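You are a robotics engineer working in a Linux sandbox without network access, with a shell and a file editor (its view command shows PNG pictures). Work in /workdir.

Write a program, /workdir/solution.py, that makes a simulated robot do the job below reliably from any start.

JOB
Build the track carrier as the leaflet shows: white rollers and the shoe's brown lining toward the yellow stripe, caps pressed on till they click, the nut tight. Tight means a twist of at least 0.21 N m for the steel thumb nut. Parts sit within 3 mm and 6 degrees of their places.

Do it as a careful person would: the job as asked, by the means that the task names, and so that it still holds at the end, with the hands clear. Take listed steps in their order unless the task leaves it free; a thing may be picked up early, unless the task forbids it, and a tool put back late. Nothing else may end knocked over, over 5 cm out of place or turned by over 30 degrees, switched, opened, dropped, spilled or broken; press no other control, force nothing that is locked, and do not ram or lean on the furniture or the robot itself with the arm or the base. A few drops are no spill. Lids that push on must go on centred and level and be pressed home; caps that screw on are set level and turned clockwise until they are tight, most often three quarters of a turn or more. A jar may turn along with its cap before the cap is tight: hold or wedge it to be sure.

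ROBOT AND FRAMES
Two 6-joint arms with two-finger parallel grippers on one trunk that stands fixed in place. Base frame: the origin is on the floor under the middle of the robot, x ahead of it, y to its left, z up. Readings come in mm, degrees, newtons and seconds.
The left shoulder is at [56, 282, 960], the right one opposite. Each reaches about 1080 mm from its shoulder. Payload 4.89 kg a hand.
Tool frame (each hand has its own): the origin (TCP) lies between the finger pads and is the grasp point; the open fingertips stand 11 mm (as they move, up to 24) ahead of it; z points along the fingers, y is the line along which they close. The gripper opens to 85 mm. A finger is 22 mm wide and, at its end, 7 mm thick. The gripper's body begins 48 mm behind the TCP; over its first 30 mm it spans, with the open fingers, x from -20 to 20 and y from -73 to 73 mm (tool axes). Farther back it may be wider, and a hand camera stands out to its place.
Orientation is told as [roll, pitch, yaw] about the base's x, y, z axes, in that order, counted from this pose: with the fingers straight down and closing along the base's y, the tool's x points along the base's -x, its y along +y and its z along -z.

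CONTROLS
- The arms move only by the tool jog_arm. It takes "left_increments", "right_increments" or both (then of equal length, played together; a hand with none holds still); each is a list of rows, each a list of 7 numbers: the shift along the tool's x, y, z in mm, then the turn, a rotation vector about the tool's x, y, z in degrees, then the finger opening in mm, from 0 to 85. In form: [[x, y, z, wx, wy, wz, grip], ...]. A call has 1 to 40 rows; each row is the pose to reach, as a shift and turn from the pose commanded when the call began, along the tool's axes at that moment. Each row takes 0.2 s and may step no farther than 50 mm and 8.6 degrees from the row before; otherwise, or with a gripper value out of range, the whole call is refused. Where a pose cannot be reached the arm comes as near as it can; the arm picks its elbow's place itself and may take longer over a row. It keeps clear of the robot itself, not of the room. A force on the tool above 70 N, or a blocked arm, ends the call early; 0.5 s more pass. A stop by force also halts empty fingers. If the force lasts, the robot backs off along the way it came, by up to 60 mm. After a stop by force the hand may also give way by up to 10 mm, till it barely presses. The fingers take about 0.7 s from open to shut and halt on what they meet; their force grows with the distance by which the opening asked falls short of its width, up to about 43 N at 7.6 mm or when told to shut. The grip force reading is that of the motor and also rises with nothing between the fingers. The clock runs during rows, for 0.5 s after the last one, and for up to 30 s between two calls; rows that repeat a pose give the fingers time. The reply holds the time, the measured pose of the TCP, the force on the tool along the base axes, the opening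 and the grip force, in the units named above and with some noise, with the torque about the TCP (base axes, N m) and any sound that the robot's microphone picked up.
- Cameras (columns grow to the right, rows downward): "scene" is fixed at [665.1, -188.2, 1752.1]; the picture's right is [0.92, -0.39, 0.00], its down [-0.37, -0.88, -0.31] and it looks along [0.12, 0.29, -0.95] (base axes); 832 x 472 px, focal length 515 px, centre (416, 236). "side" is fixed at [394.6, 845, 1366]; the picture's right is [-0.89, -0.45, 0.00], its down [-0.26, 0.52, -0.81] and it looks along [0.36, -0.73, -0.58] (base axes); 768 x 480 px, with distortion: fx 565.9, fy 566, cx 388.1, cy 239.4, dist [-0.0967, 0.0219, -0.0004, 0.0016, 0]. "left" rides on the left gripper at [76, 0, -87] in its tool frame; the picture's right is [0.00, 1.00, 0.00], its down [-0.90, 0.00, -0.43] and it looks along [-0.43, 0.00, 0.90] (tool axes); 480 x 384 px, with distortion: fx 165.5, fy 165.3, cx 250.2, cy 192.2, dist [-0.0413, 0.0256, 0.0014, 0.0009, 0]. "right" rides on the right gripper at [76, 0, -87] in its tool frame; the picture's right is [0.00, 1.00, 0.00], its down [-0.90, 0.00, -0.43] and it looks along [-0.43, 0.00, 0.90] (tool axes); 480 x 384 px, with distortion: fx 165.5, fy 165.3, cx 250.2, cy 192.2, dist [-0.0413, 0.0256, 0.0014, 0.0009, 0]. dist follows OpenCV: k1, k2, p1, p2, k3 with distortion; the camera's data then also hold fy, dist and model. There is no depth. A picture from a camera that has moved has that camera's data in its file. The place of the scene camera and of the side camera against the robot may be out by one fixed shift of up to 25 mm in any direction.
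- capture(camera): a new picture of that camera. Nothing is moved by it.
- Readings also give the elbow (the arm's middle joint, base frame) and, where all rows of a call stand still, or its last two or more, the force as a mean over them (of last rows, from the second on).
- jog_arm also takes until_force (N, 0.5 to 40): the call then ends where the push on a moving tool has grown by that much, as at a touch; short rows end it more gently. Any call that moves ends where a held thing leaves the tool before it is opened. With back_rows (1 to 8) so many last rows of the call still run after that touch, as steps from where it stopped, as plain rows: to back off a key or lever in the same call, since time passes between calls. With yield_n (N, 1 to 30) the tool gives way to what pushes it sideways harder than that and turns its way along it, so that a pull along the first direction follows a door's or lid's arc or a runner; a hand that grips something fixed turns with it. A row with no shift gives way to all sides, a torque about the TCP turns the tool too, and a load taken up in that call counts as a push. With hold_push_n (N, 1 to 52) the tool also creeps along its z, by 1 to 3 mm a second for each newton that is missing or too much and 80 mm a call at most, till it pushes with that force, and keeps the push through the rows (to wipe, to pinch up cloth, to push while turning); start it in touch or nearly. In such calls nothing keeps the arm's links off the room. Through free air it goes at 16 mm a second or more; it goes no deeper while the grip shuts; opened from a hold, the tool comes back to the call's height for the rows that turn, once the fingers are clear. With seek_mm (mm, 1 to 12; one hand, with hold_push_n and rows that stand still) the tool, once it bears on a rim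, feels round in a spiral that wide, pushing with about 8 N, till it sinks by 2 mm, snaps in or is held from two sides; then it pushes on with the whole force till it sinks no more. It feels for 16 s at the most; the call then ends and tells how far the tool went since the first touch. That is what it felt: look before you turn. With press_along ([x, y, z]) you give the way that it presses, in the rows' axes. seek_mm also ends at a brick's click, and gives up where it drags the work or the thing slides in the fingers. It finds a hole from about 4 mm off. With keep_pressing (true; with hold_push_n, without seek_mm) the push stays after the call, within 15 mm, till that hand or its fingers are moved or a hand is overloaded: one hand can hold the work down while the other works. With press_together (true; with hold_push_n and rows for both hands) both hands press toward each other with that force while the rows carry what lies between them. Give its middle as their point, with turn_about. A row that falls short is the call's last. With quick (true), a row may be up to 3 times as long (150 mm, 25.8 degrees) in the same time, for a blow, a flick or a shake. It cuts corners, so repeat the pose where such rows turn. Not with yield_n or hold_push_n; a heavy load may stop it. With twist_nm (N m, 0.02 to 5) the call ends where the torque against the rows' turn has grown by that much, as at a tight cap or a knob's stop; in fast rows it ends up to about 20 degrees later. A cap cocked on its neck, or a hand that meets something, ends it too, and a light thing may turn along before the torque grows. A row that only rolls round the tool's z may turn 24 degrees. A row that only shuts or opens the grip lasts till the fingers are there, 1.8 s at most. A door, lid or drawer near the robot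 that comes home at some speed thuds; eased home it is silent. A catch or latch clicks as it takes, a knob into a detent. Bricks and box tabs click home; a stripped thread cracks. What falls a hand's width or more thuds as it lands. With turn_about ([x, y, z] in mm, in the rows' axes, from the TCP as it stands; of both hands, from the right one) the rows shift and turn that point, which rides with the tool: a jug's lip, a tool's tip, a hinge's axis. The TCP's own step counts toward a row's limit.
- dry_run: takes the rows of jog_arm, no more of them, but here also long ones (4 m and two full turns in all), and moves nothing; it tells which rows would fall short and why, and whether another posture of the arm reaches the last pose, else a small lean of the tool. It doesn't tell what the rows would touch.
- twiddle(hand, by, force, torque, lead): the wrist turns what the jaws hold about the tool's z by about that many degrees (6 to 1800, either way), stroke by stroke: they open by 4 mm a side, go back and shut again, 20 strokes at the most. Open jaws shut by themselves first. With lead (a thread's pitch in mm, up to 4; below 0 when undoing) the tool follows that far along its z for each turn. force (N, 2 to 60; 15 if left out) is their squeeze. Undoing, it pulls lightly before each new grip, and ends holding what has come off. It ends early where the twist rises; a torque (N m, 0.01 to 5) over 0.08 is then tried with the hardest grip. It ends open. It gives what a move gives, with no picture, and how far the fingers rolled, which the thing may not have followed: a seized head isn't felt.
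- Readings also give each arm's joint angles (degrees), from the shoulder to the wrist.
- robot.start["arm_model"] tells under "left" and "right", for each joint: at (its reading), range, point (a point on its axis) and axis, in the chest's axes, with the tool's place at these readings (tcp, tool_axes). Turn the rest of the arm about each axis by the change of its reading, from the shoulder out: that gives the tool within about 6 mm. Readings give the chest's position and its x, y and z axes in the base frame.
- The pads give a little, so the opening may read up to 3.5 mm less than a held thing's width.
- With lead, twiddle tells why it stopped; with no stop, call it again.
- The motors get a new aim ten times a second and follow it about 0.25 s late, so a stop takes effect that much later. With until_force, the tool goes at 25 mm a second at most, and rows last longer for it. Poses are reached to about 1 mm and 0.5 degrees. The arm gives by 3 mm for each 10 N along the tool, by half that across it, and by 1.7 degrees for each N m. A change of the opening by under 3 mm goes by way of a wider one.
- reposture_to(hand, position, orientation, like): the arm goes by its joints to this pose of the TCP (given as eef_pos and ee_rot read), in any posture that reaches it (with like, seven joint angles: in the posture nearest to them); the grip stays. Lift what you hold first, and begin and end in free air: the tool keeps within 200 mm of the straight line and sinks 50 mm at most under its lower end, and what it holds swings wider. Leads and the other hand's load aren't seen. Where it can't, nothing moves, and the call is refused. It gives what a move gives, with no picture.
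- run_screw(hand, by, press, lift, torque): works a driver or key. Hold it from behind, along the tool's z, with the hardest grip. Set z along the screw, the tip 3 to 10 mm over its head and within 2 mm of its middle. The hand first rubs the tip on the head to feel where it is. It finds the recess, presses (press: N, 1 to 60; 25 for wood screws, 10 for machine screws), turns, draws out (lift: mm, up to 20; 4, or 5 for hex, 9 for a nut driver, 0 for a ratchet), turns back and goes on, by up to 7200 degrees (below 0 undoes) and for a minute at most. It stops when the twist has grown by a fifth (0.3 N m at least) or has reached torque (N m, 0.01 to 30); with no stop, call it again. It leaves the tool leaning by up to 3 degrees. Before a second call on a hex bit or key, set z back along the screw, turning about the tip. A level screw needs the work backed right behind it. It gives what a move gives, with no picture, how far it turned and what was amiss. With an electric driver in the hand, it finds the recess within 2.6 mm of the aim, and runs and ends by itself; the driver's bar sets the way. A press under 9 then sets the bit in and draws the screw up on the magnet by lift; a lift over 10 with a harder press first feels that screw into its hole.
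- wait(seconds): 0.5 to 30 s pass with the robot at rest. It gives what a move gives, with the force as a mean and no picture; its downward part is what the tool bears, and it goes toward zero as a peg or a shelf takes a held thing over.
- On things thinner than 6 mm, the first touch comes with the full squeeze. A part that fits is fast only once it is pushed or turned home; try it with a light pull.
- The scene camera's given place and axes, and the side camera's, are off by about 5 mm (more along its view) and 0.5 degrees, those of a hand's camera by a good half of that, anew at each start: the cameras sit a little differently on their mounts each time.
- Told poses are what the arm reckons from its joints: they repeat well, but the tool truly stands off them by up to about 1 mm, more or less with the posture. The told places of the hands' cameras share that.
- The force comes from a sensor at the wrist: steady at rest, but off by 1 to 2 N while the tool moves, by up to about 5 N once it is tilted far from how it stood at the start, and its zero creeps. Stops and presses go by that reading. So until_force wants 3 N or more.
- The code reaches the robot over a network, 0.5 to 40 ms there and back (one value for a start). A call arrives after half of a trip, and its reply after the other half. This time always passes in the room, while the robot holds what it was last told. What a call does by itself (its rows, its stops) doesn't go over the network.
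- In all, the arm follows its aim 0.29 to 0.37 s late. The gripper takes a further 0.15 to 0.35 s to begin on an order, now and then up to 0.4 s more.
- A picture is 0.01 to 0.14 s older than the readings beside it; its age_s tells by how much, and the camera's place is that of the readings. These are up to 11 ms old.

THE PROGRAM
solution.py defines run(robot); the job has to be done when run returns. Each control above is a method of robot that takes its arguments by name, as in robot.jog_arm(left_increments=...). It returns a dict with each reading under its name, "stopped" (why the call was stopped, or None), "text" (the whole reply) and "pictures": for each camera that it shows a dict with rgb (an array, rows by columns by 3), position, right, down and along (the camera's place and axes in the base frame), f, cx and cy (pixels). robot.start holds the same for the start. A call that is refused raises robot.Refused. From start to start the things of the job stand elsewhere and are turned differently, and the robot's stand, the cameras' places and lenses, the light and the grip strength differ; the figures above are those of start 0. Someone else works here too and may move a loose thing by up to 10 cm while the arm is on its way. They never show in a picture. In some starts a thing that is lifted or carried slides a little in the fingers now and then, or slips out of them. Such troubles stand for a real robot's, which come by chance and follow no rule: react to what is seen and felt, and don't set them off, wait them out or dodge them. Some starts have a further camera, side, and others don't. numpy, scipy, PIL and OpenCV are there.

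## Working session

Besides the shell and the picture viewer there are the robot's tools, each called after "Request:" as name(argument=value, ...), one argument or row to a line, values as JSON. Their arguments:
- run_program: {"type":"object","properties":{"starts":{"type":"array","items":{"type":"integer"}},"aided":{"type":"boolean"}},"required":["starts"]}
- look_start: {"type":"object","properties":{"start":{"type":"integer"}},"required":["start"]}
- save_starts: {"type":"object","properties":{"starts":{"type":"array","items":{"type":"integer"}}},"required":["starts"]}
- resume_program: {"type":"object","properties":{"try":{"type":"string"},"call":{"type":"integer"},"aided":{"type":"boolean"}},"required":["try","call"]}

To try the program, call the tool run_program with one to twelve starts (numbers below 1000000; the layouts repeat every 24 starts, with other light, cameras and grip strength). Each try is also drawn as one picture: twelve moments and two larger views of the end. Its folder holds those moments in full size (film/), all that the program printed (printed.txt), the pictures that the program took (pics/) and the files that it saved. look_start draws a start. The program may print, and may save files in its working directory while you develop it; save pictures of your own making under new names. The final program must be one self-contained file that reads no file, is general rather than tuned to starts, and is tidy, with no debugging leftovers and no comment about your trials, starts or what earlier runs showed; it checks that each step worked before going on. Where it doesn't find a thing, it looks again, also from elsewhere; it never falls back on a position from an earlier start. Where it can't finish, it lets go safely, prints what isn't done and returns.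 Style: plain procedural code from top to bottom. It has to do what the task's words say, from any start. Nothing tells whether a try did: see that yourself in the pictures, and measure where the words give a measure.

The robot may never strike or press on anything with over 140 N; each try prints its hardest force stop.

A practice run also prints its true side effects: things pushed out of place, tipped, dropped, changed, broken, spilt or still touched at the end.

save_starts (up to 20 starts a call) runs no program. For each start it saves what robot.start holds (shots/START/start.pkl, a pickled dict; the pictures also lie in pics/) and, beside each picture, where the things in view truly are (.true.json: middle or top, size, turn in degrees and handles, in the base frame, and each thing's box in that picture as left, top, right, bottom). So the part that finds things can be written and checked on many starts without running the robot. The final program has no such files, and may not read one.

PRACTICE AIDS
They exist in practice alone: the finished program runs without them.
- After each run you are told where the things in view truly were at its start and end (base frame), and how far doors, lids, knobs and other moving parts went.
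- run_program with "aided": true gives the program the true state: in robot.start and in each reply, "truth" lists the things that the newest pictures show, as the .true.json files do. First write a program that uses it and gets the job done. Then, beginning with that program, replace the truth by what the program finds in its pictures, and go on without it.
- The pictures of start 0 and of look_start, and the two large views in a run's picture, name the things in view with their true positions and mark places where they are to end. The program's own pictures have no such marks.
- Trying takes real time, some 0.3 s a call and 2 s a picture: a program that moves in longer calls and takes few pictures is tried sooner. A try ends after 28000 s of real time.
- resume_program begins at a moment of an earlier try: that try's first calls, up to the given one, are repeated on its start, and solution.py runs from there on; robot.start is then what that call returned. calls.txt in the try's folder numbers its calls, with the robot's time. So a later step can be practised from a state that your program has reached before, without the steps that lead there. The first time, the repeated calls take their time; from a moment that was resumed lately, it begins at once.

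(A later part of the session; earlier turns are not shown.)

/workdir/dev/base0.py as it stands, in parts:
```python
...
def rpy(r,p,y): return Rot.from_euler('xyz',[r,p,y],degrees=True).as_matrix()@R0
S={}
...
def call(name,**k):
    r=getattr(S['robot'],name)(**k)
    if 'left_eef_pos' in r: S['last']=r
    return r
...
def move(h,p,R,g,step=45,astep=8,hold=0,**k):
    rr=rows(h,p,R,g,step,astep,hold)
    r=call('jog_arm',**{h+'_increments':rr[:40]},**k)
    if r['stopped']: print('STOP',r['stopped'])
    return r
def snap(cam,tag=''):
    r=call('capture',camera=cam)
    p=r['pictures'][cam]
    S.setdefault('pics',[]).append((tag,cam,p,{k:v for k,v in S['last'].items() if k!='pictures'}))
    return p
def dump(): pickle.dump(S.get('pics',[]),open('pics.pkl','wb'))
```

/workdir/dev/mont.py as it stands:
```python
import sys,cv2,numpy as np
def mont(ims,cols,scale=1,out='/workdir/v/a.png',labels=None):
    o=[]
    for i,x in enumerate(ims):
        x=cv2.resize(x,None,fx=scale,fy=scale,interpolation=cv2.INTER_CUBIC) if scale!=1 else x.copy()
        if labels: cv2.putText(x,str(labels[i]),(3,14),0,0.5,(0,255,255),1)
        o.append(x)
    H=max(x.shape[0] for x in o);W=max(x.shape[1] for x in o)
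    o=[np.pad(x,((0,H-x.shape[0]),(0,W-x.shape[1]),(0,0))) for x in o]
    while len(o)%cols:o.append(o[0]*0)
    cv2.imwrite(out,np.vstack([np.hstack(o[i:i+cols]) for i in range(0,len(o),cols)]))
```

View /workdir/v/a.png

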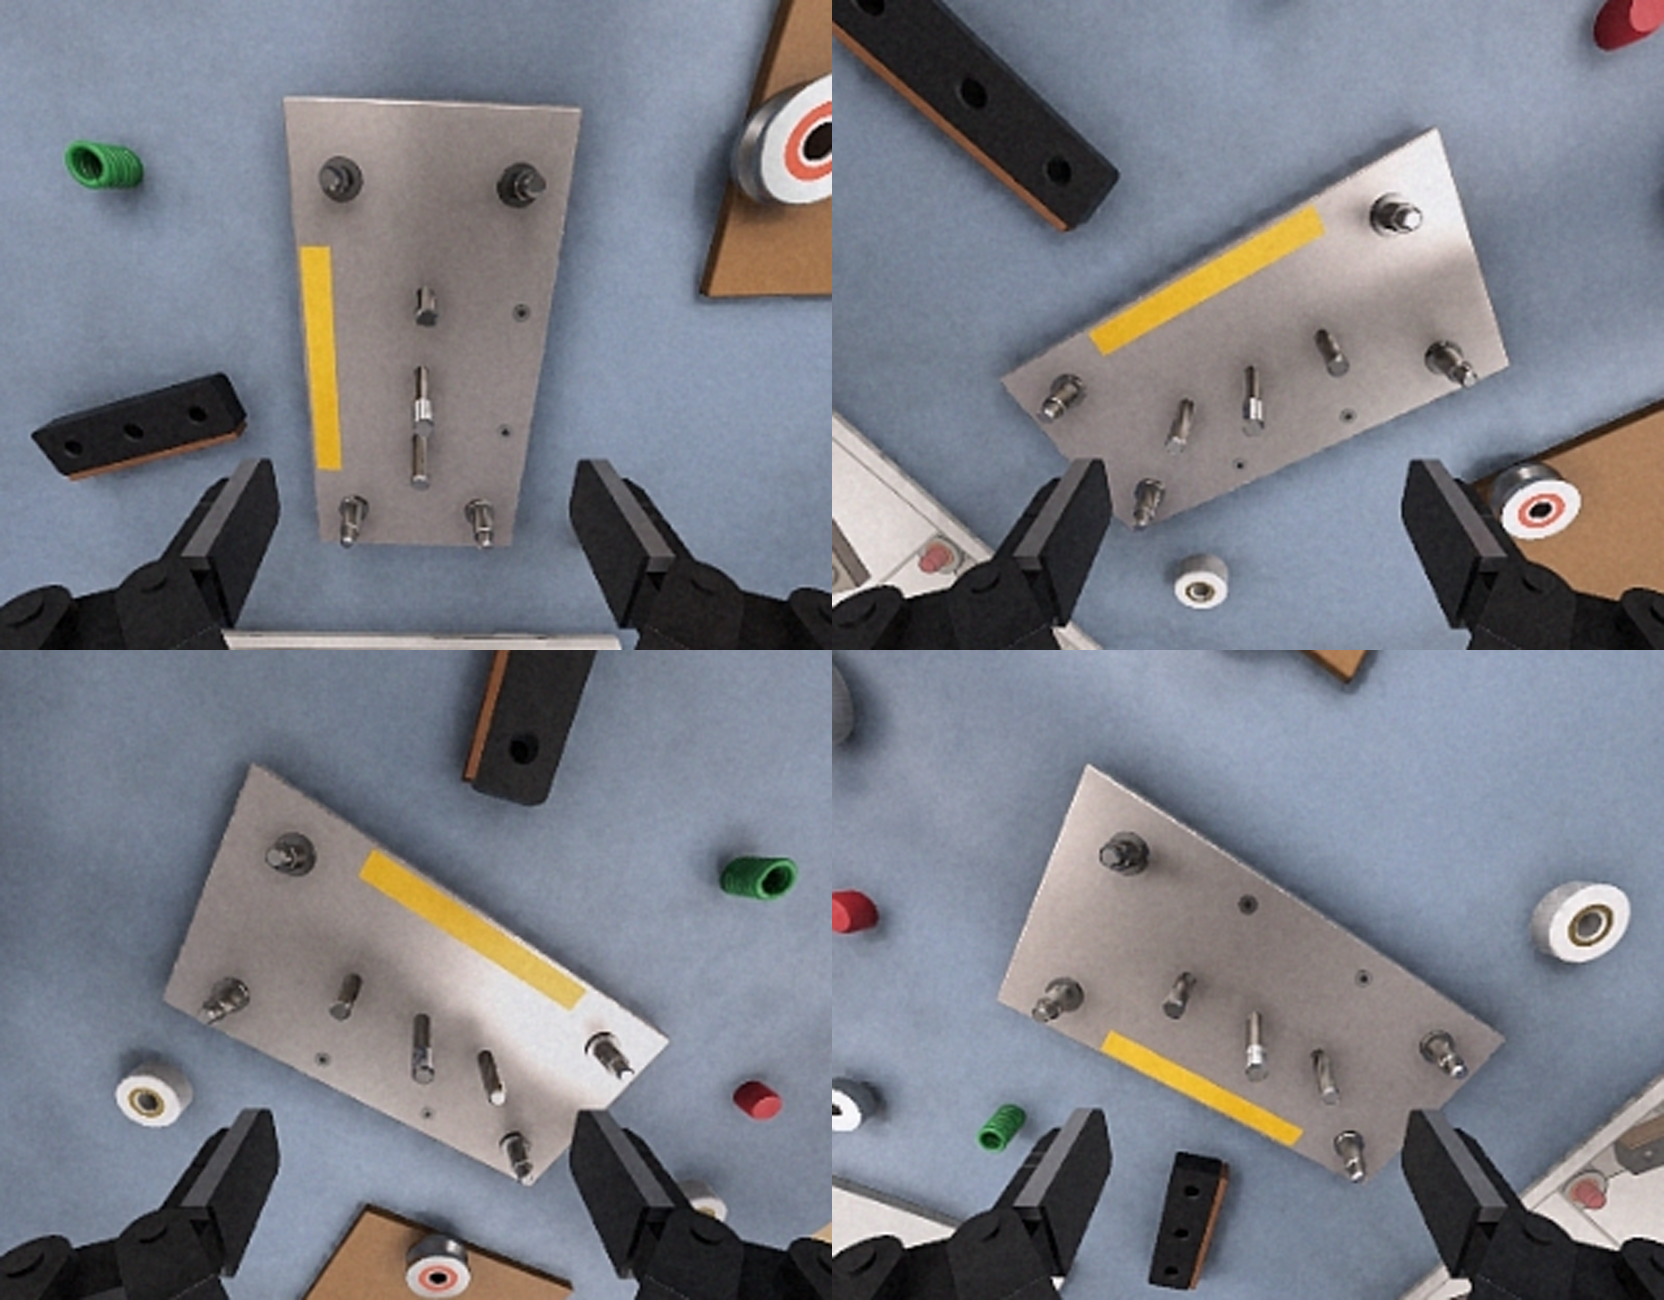

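View /workdir/v/b.png

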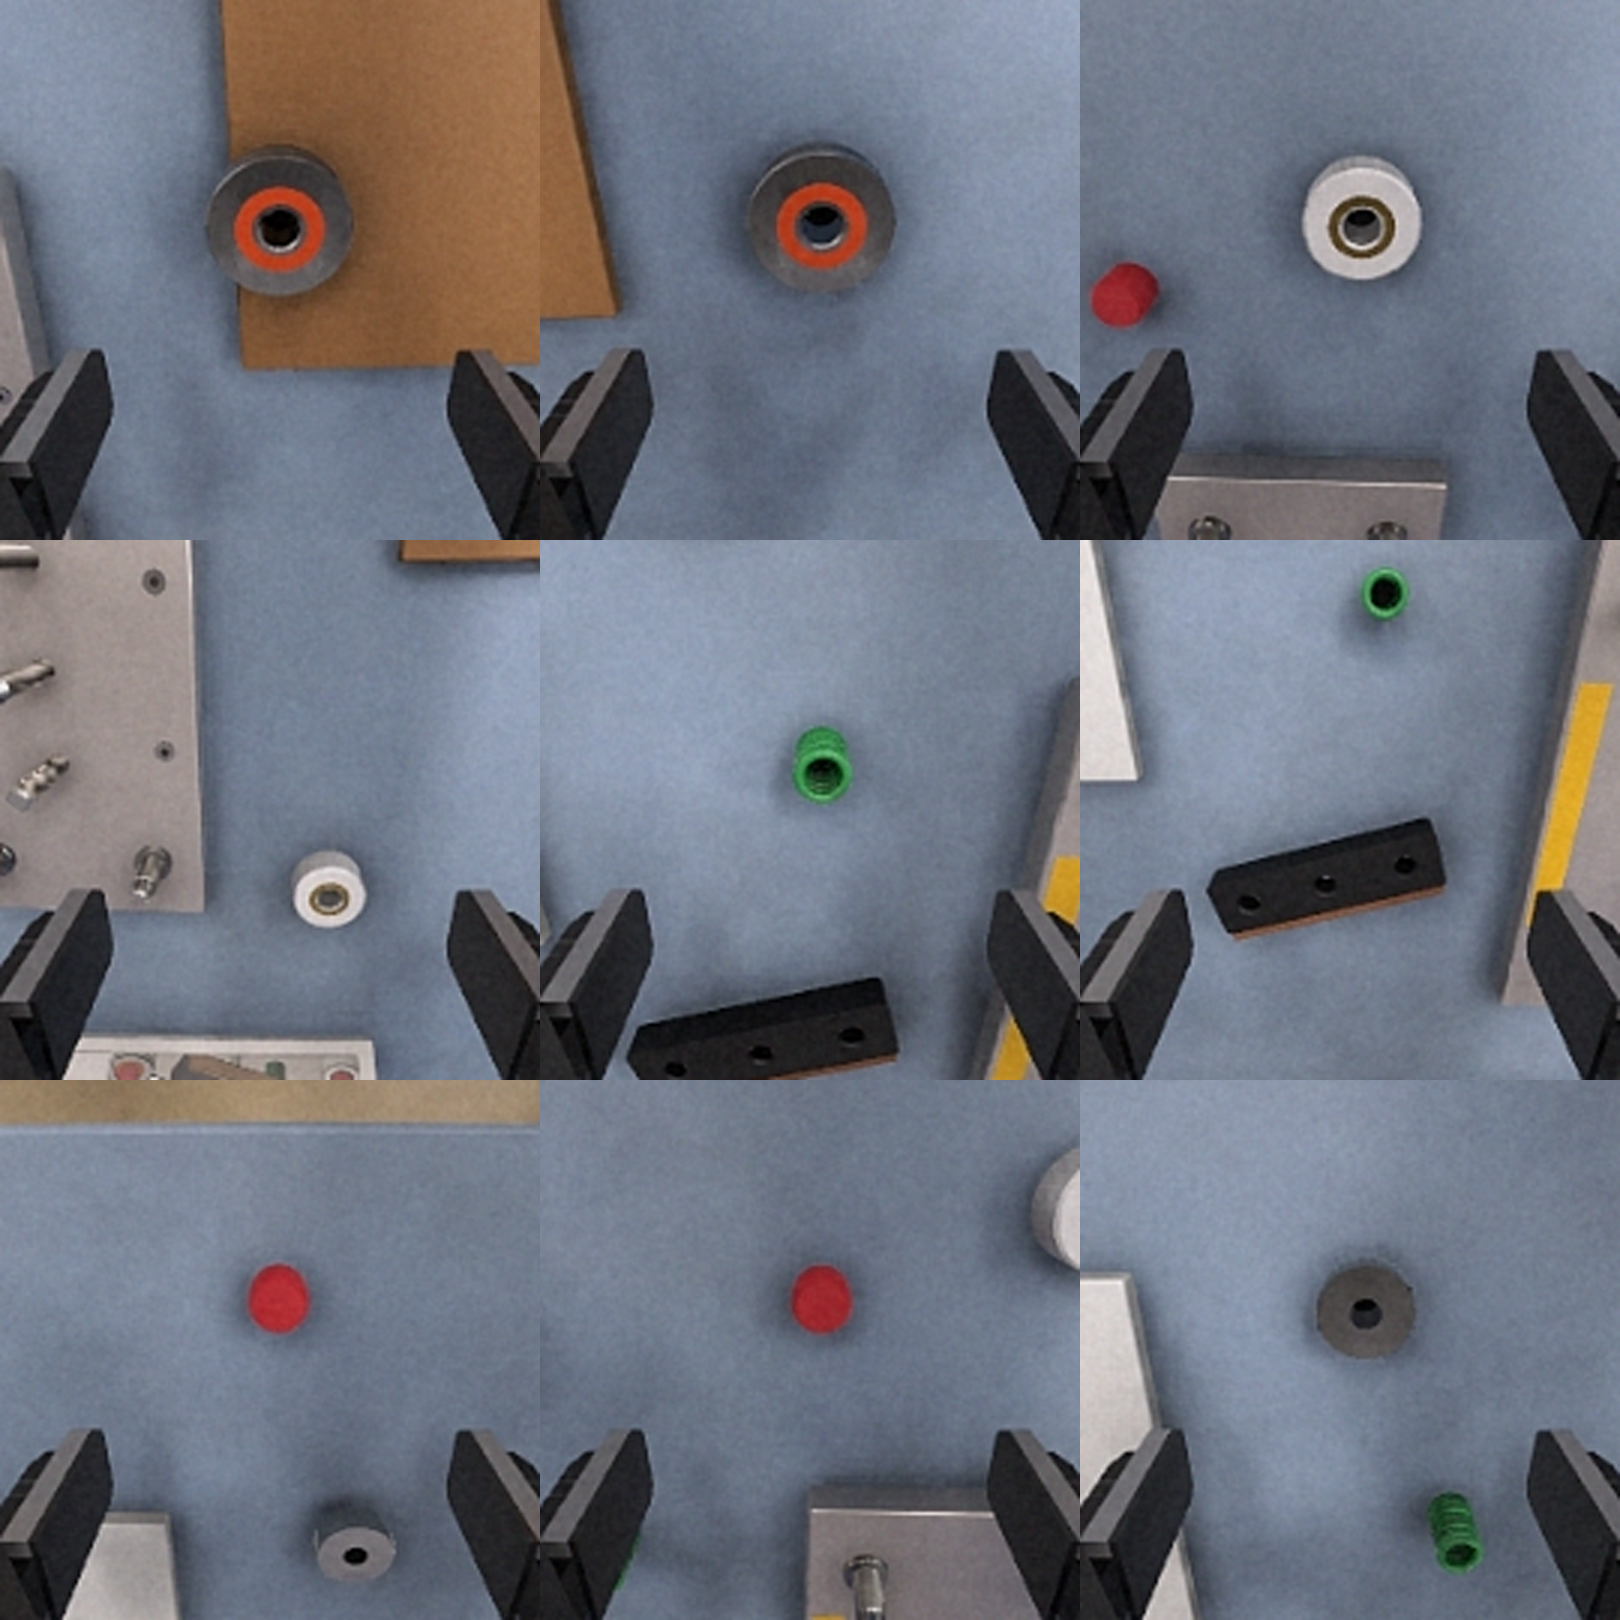

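View /workdir/v/c.png

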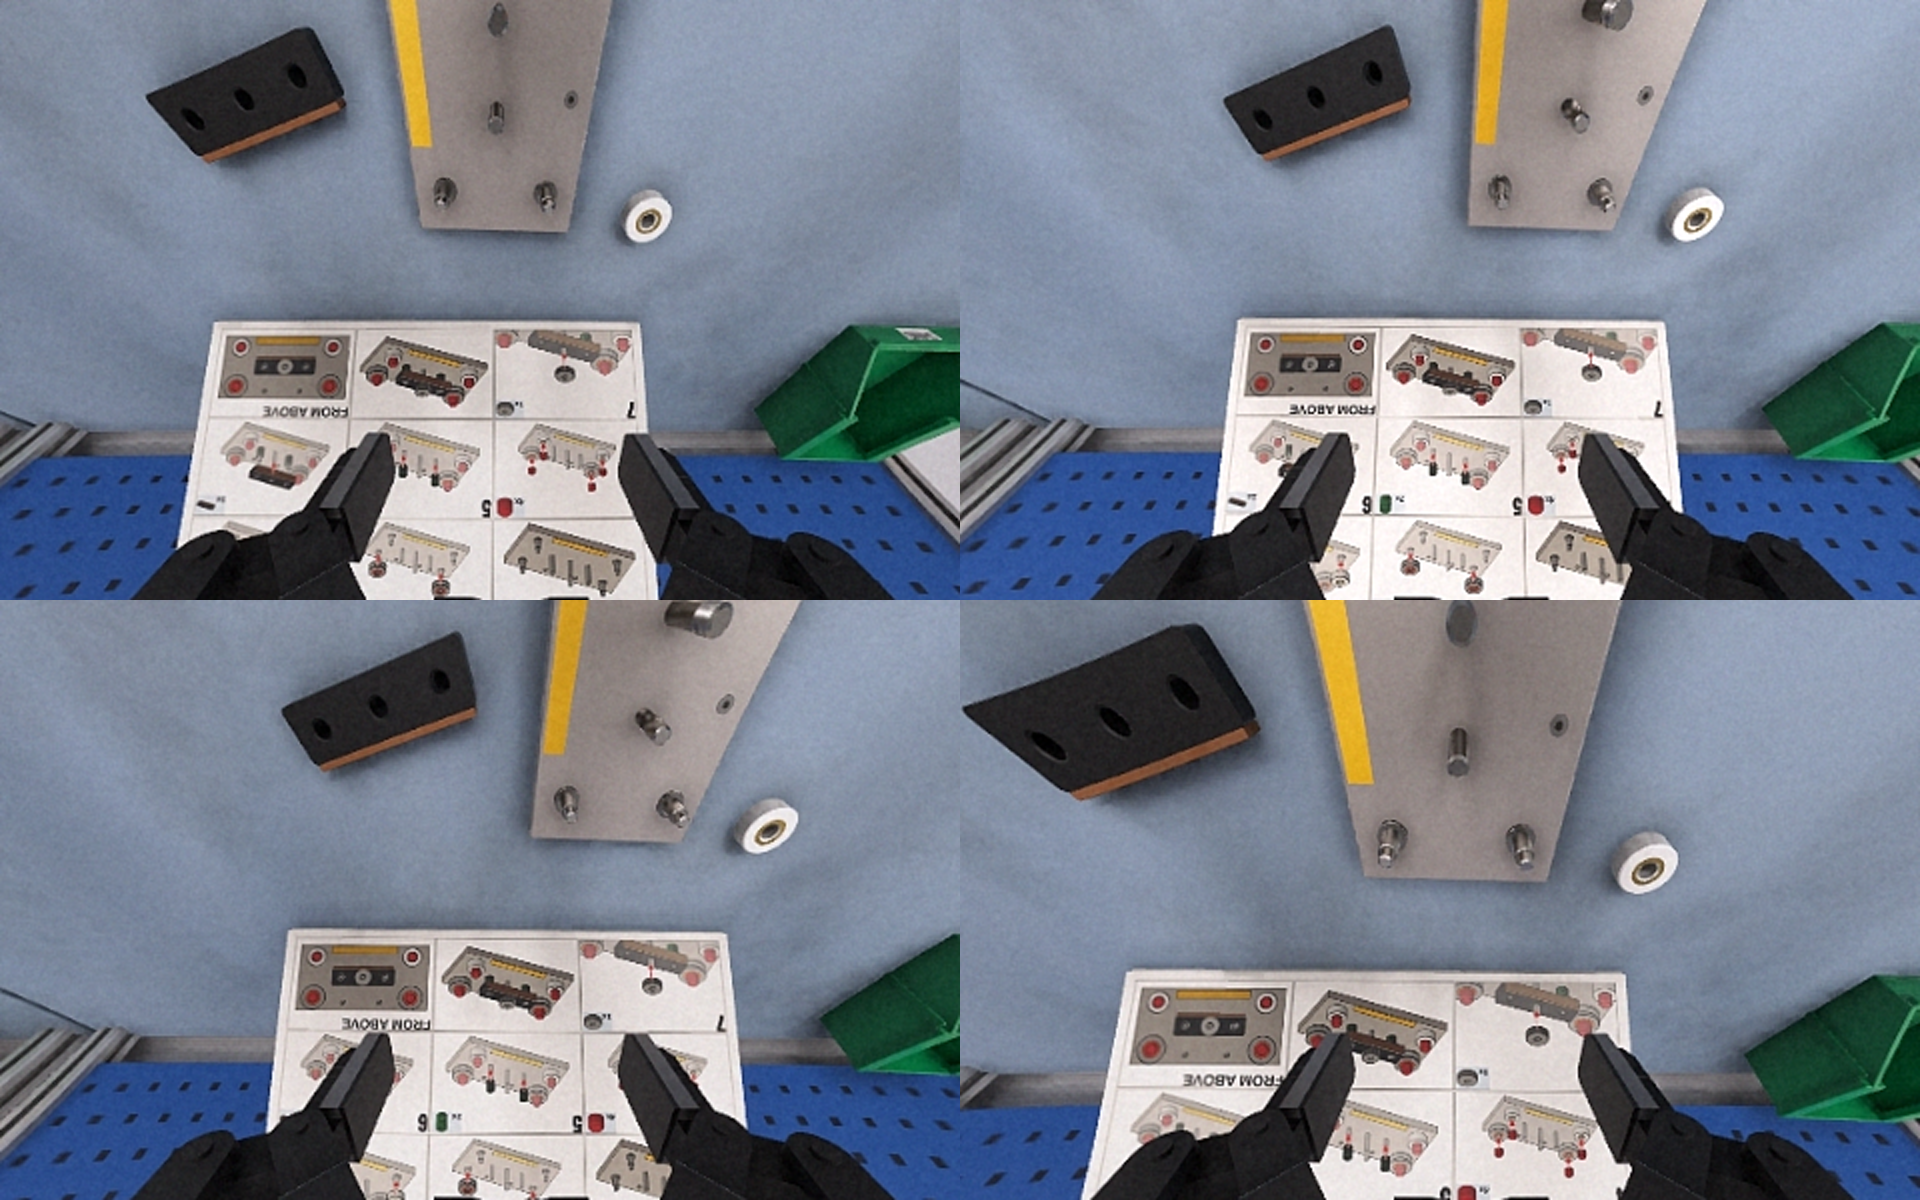

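```bash
cd /workdir/dev; cat > geo.py <<'E'
import numpy as np,cv2,pickle
from scipy.spatial.transform import Rotation as Rot
from scipy.optimize import least_squares
from scipy.ndimage import map_coordinates
from mont import mont
def camRT(p,cal=np.zeros(6)):
    R=np.array([p['right'],p['down'],p['along']],float).T
    R=Rot.from_matrix(R).as_matrix()
    return R@Rot.from_rotvec(cal[3:],degrees=True).as_matrix(), p['position']+R@cal[:3]
def proj(p,X,cal=np.zeros(6)):
    R,t=camRT(p,cal); q=(np.asarray(X,float)-t)@R
    x,y=q[...,0]/q[...,2],q[...,1]/q[...,2]
    k1,k2,p1,p2,k3=p.get('dist',np.zeros(5)); r=x*x+y*y; g=1+r*(k1+r*(k2+r*k3))
    return np.stack([p['f']*(x*g+2*p1*x*y+p2*(r+2*x*x))+p['cx'],p.get('fy',p['f'])*(y*g+p1*(r+2*y*y)+2*p2*x*y)+p['cy']],-1)
def Rz(a): return Rot.from_euler('z',a,degrees=True).as_matrix()
def samp(img,uv): 
    return np.stack([map_coordinates(img[...,c].astype(float),[uv[...,1],uv[...,0]],order=1,mode='nearest') for c in range(img.shape[2])],-1)
def rect(p,c,yaw,w,h,res,cal=np.zeros(6)):
    gx,gy=np.meshgrid(np.arange(-w,w,res),np.arange(h,-h,-res))
    X=np.stack([gx,gy,0*gx],-1)@Rz(yaw).T+c
    uv=proj(p,X,cal).astype(np.float32)
    return cv2.remap(p['rgb'],uv[...,0],uv[...,1],cv2.INTER_CUBIC)
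E
python3 -c "
from geo import *
P=pickle.load(open('../runs/003_start0/pics.pkl','rb'))
o=[]
for p in P[:5]:
    im=rect(p[2],np.array([920,197,752]),-2,120,70,0.3)[...,::-1].copy()
    for x in range(-110,111,10):
        for y in range(-60,61,10): cv2.circle(im,(int((x+120)/.3),int((70-y)/.3)),1,(255,0,0) if x and y else (0,0,255),-1)
    o.append(im)
mont(o,2)
"
```

```text
(no output)
```

View /workdir/v/a.png

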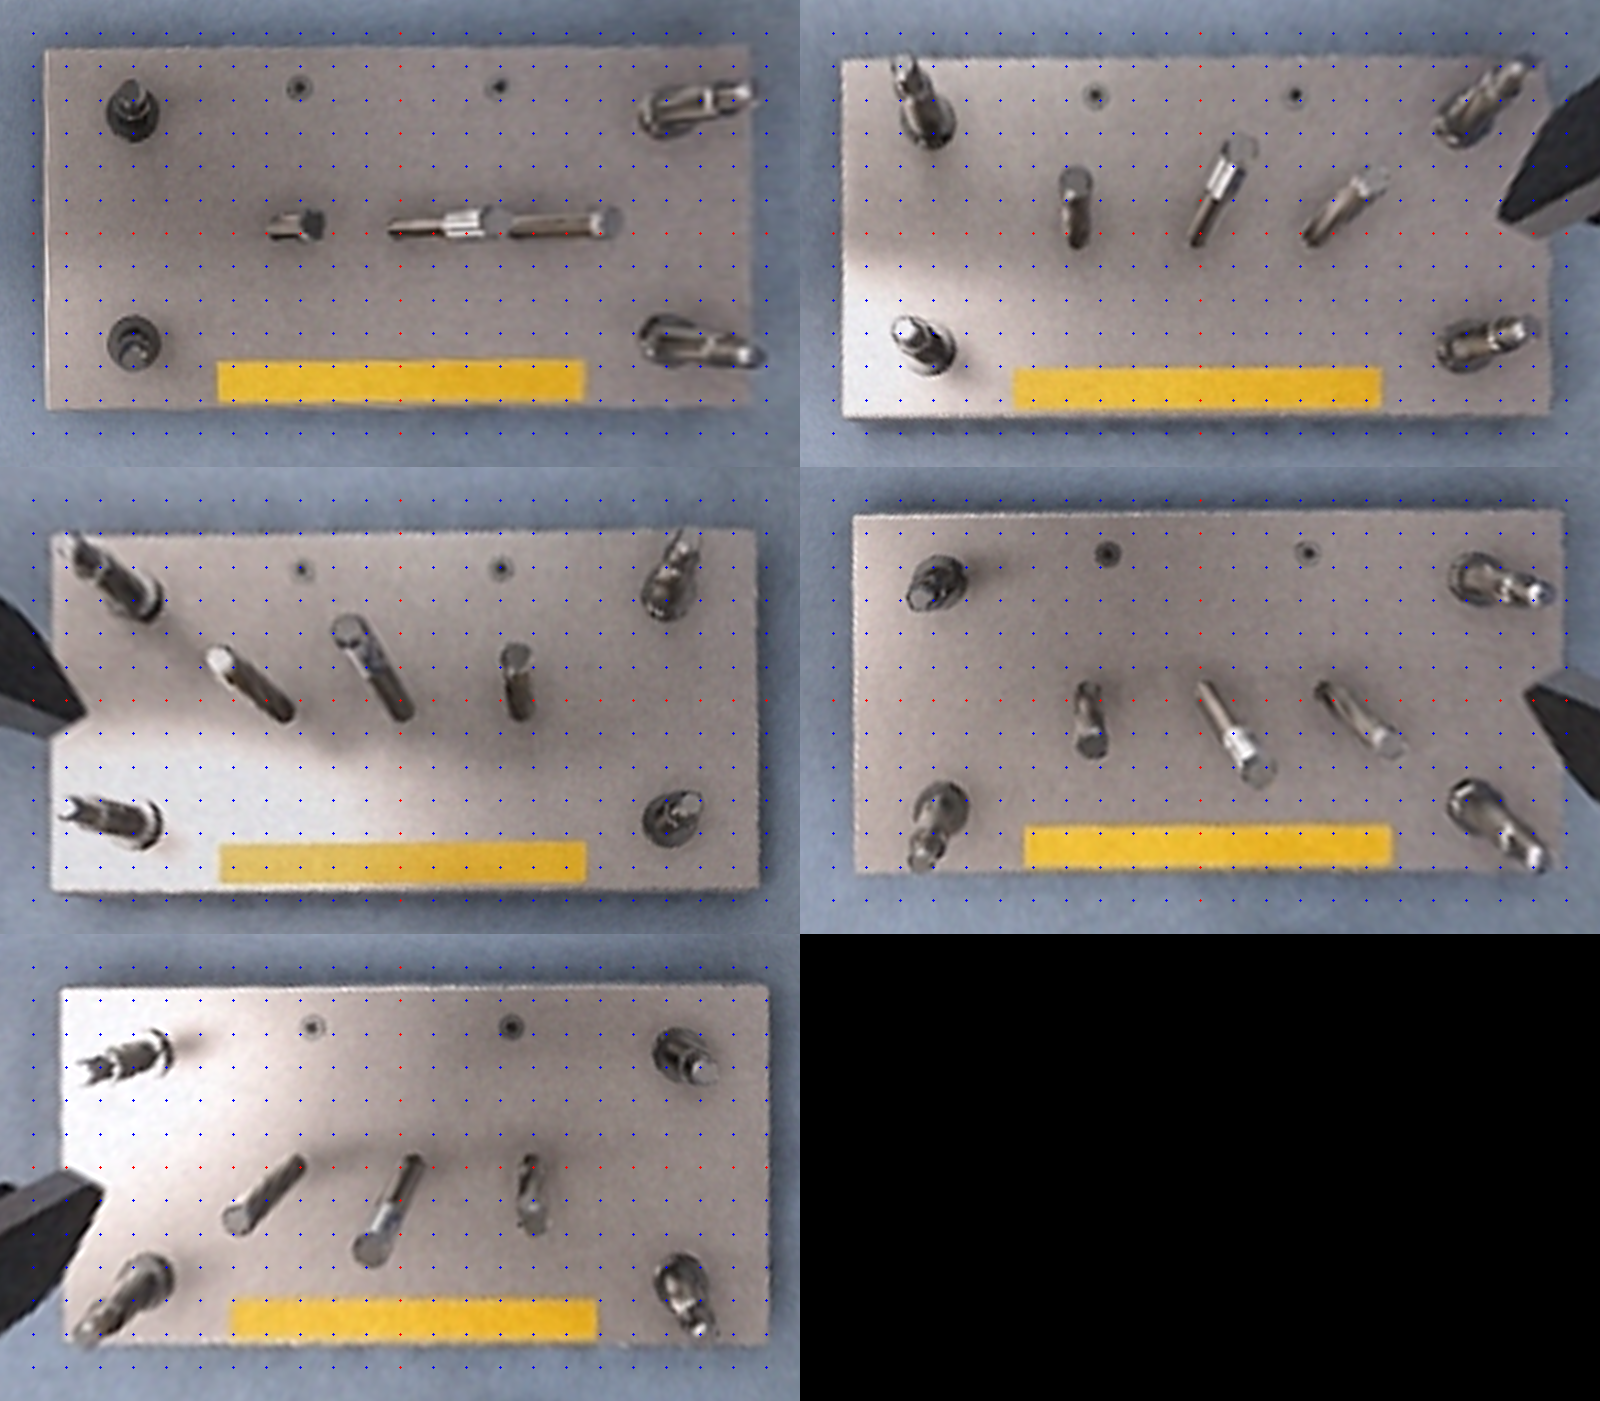

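```bash
cd /workdir; cat >> dev/base0.py <<'E'
BASE={'left':np.array([60,420.,960]),'right':np.array([60,-420.,960])}
def heading(h,p):
    d=np.array(p)[:2]-BASE[h][:2]
    return np.degrees(np.arctan2(d[1],d[0])+np.arcsin(134/np.linalg.norm(d))*(1 if h=='left' else -1))
def stretch(h,p,R):
    W=np.array(p)-242*R[:,2]; a=np.radians(heading(h,W)); n=np.array([-np.sin(a),np.cos(a),0])
    u=np.cross(R[:,2],n); u/=np.linalg.norm(u)
    d=W-100*u-BASE[h]; d-=n*(d@n)
    return np.linalg.norm(d)
def lean(h,p,lim=795):
    y=heading(h,p)
    for t in range(0,40):
        R=rpy(0,-t,y)
        if stretch(h,p,R)<lim: return R,t
    return None,99
def brief(r,h='left'): return ' '.join(f"{k}={r[h+'_'+k]}" for k in ('eef_pos','ee_rot','ft_force','wrist_torque','opening','gripper_force'))+f" stop={r['stopped']} t={r['clock']}"
def touch(h,p,R,g,dz,f=4):
    move(h,p,R,g,hold=4)
    r=move(h,[p[0],p[1],p[2]-dz],R,g,step=1.5,until_force=f)
    print('touch',brief(r,h)); r=call('wait',seconds=0.6); print('   ',brief(r,h))
    move(h,p,R,g)
E
cat dev/base0.py > solution.py; cat >> solution.py <<'E'
def run(robot):
    S['robot']=robot; S['last']=robot.start
    T=robot.start['truth']
    T=T['things'] if isinstance(T,dict) else T
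    deck=[t for t in T if t['name']=='carrier deck'][0]
    c=np.array(deck['centre'])
    move('left',[c[0],c[1],900],rpy(0,0,0),85)
    for yaw in (-135,-90,-45,0,45,90,135):
        r=move('left',[c[0],c[1],835],rpy(0,0,yaw),85,hold=2)
        snap('left','deck')
    for ro,pi,yaw in ((0,25,100),(0,-25,30),(20,0,0),(-20,0,0),(0,30,0)):
        r=move('left',[c[0]-30*(pi>0),c[1],850],rpy(ro,pi,yaw),85,hold=2)
        snap('left','decktilt')
    for h,y in (('left',300),('right',-300)):
        move(h,[800,y,900],rpy(0,0,0),85)
        for g in (85,70,55,40,30,20,10,0,85):
            r=move(h,[800,y,900],rpy(0,0,0),g,hold=5); print(brief(r,h))
            snap(h,'finger')
    move('left',[c[0],c[1],900],rpy(0,0,0),85)
    if abs(c[0]-920)+abs(c[1]-197)<3:
        for g in (85,60,40,28,17,0):
            move('left',[720,560,850],rpy(0,0,0),g)
            touch('left',[720,560,775],rpy(0,0,0),g,35)
        move('left',[720,560,850],rpy(0,0,0),0)
        A=Rot.from_euler('z',deck['yaw'],degrees=True).as_matrix()
        for x,y,z in ((-80,0,790),(-80,35,820),(-35,0,835),(0,0,845)):
            q=c+A@[x,y,0]
            move('left',[q[0],q[1],850],rpy(0,0,0),0)
            touch('left',[q[0],q[1],z],rpy(0,0,0),0,35)
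            move('left',[q[0],q[1],850],rpy(0,0,0),0)
    dump()
E
```

```text
(no output)
```

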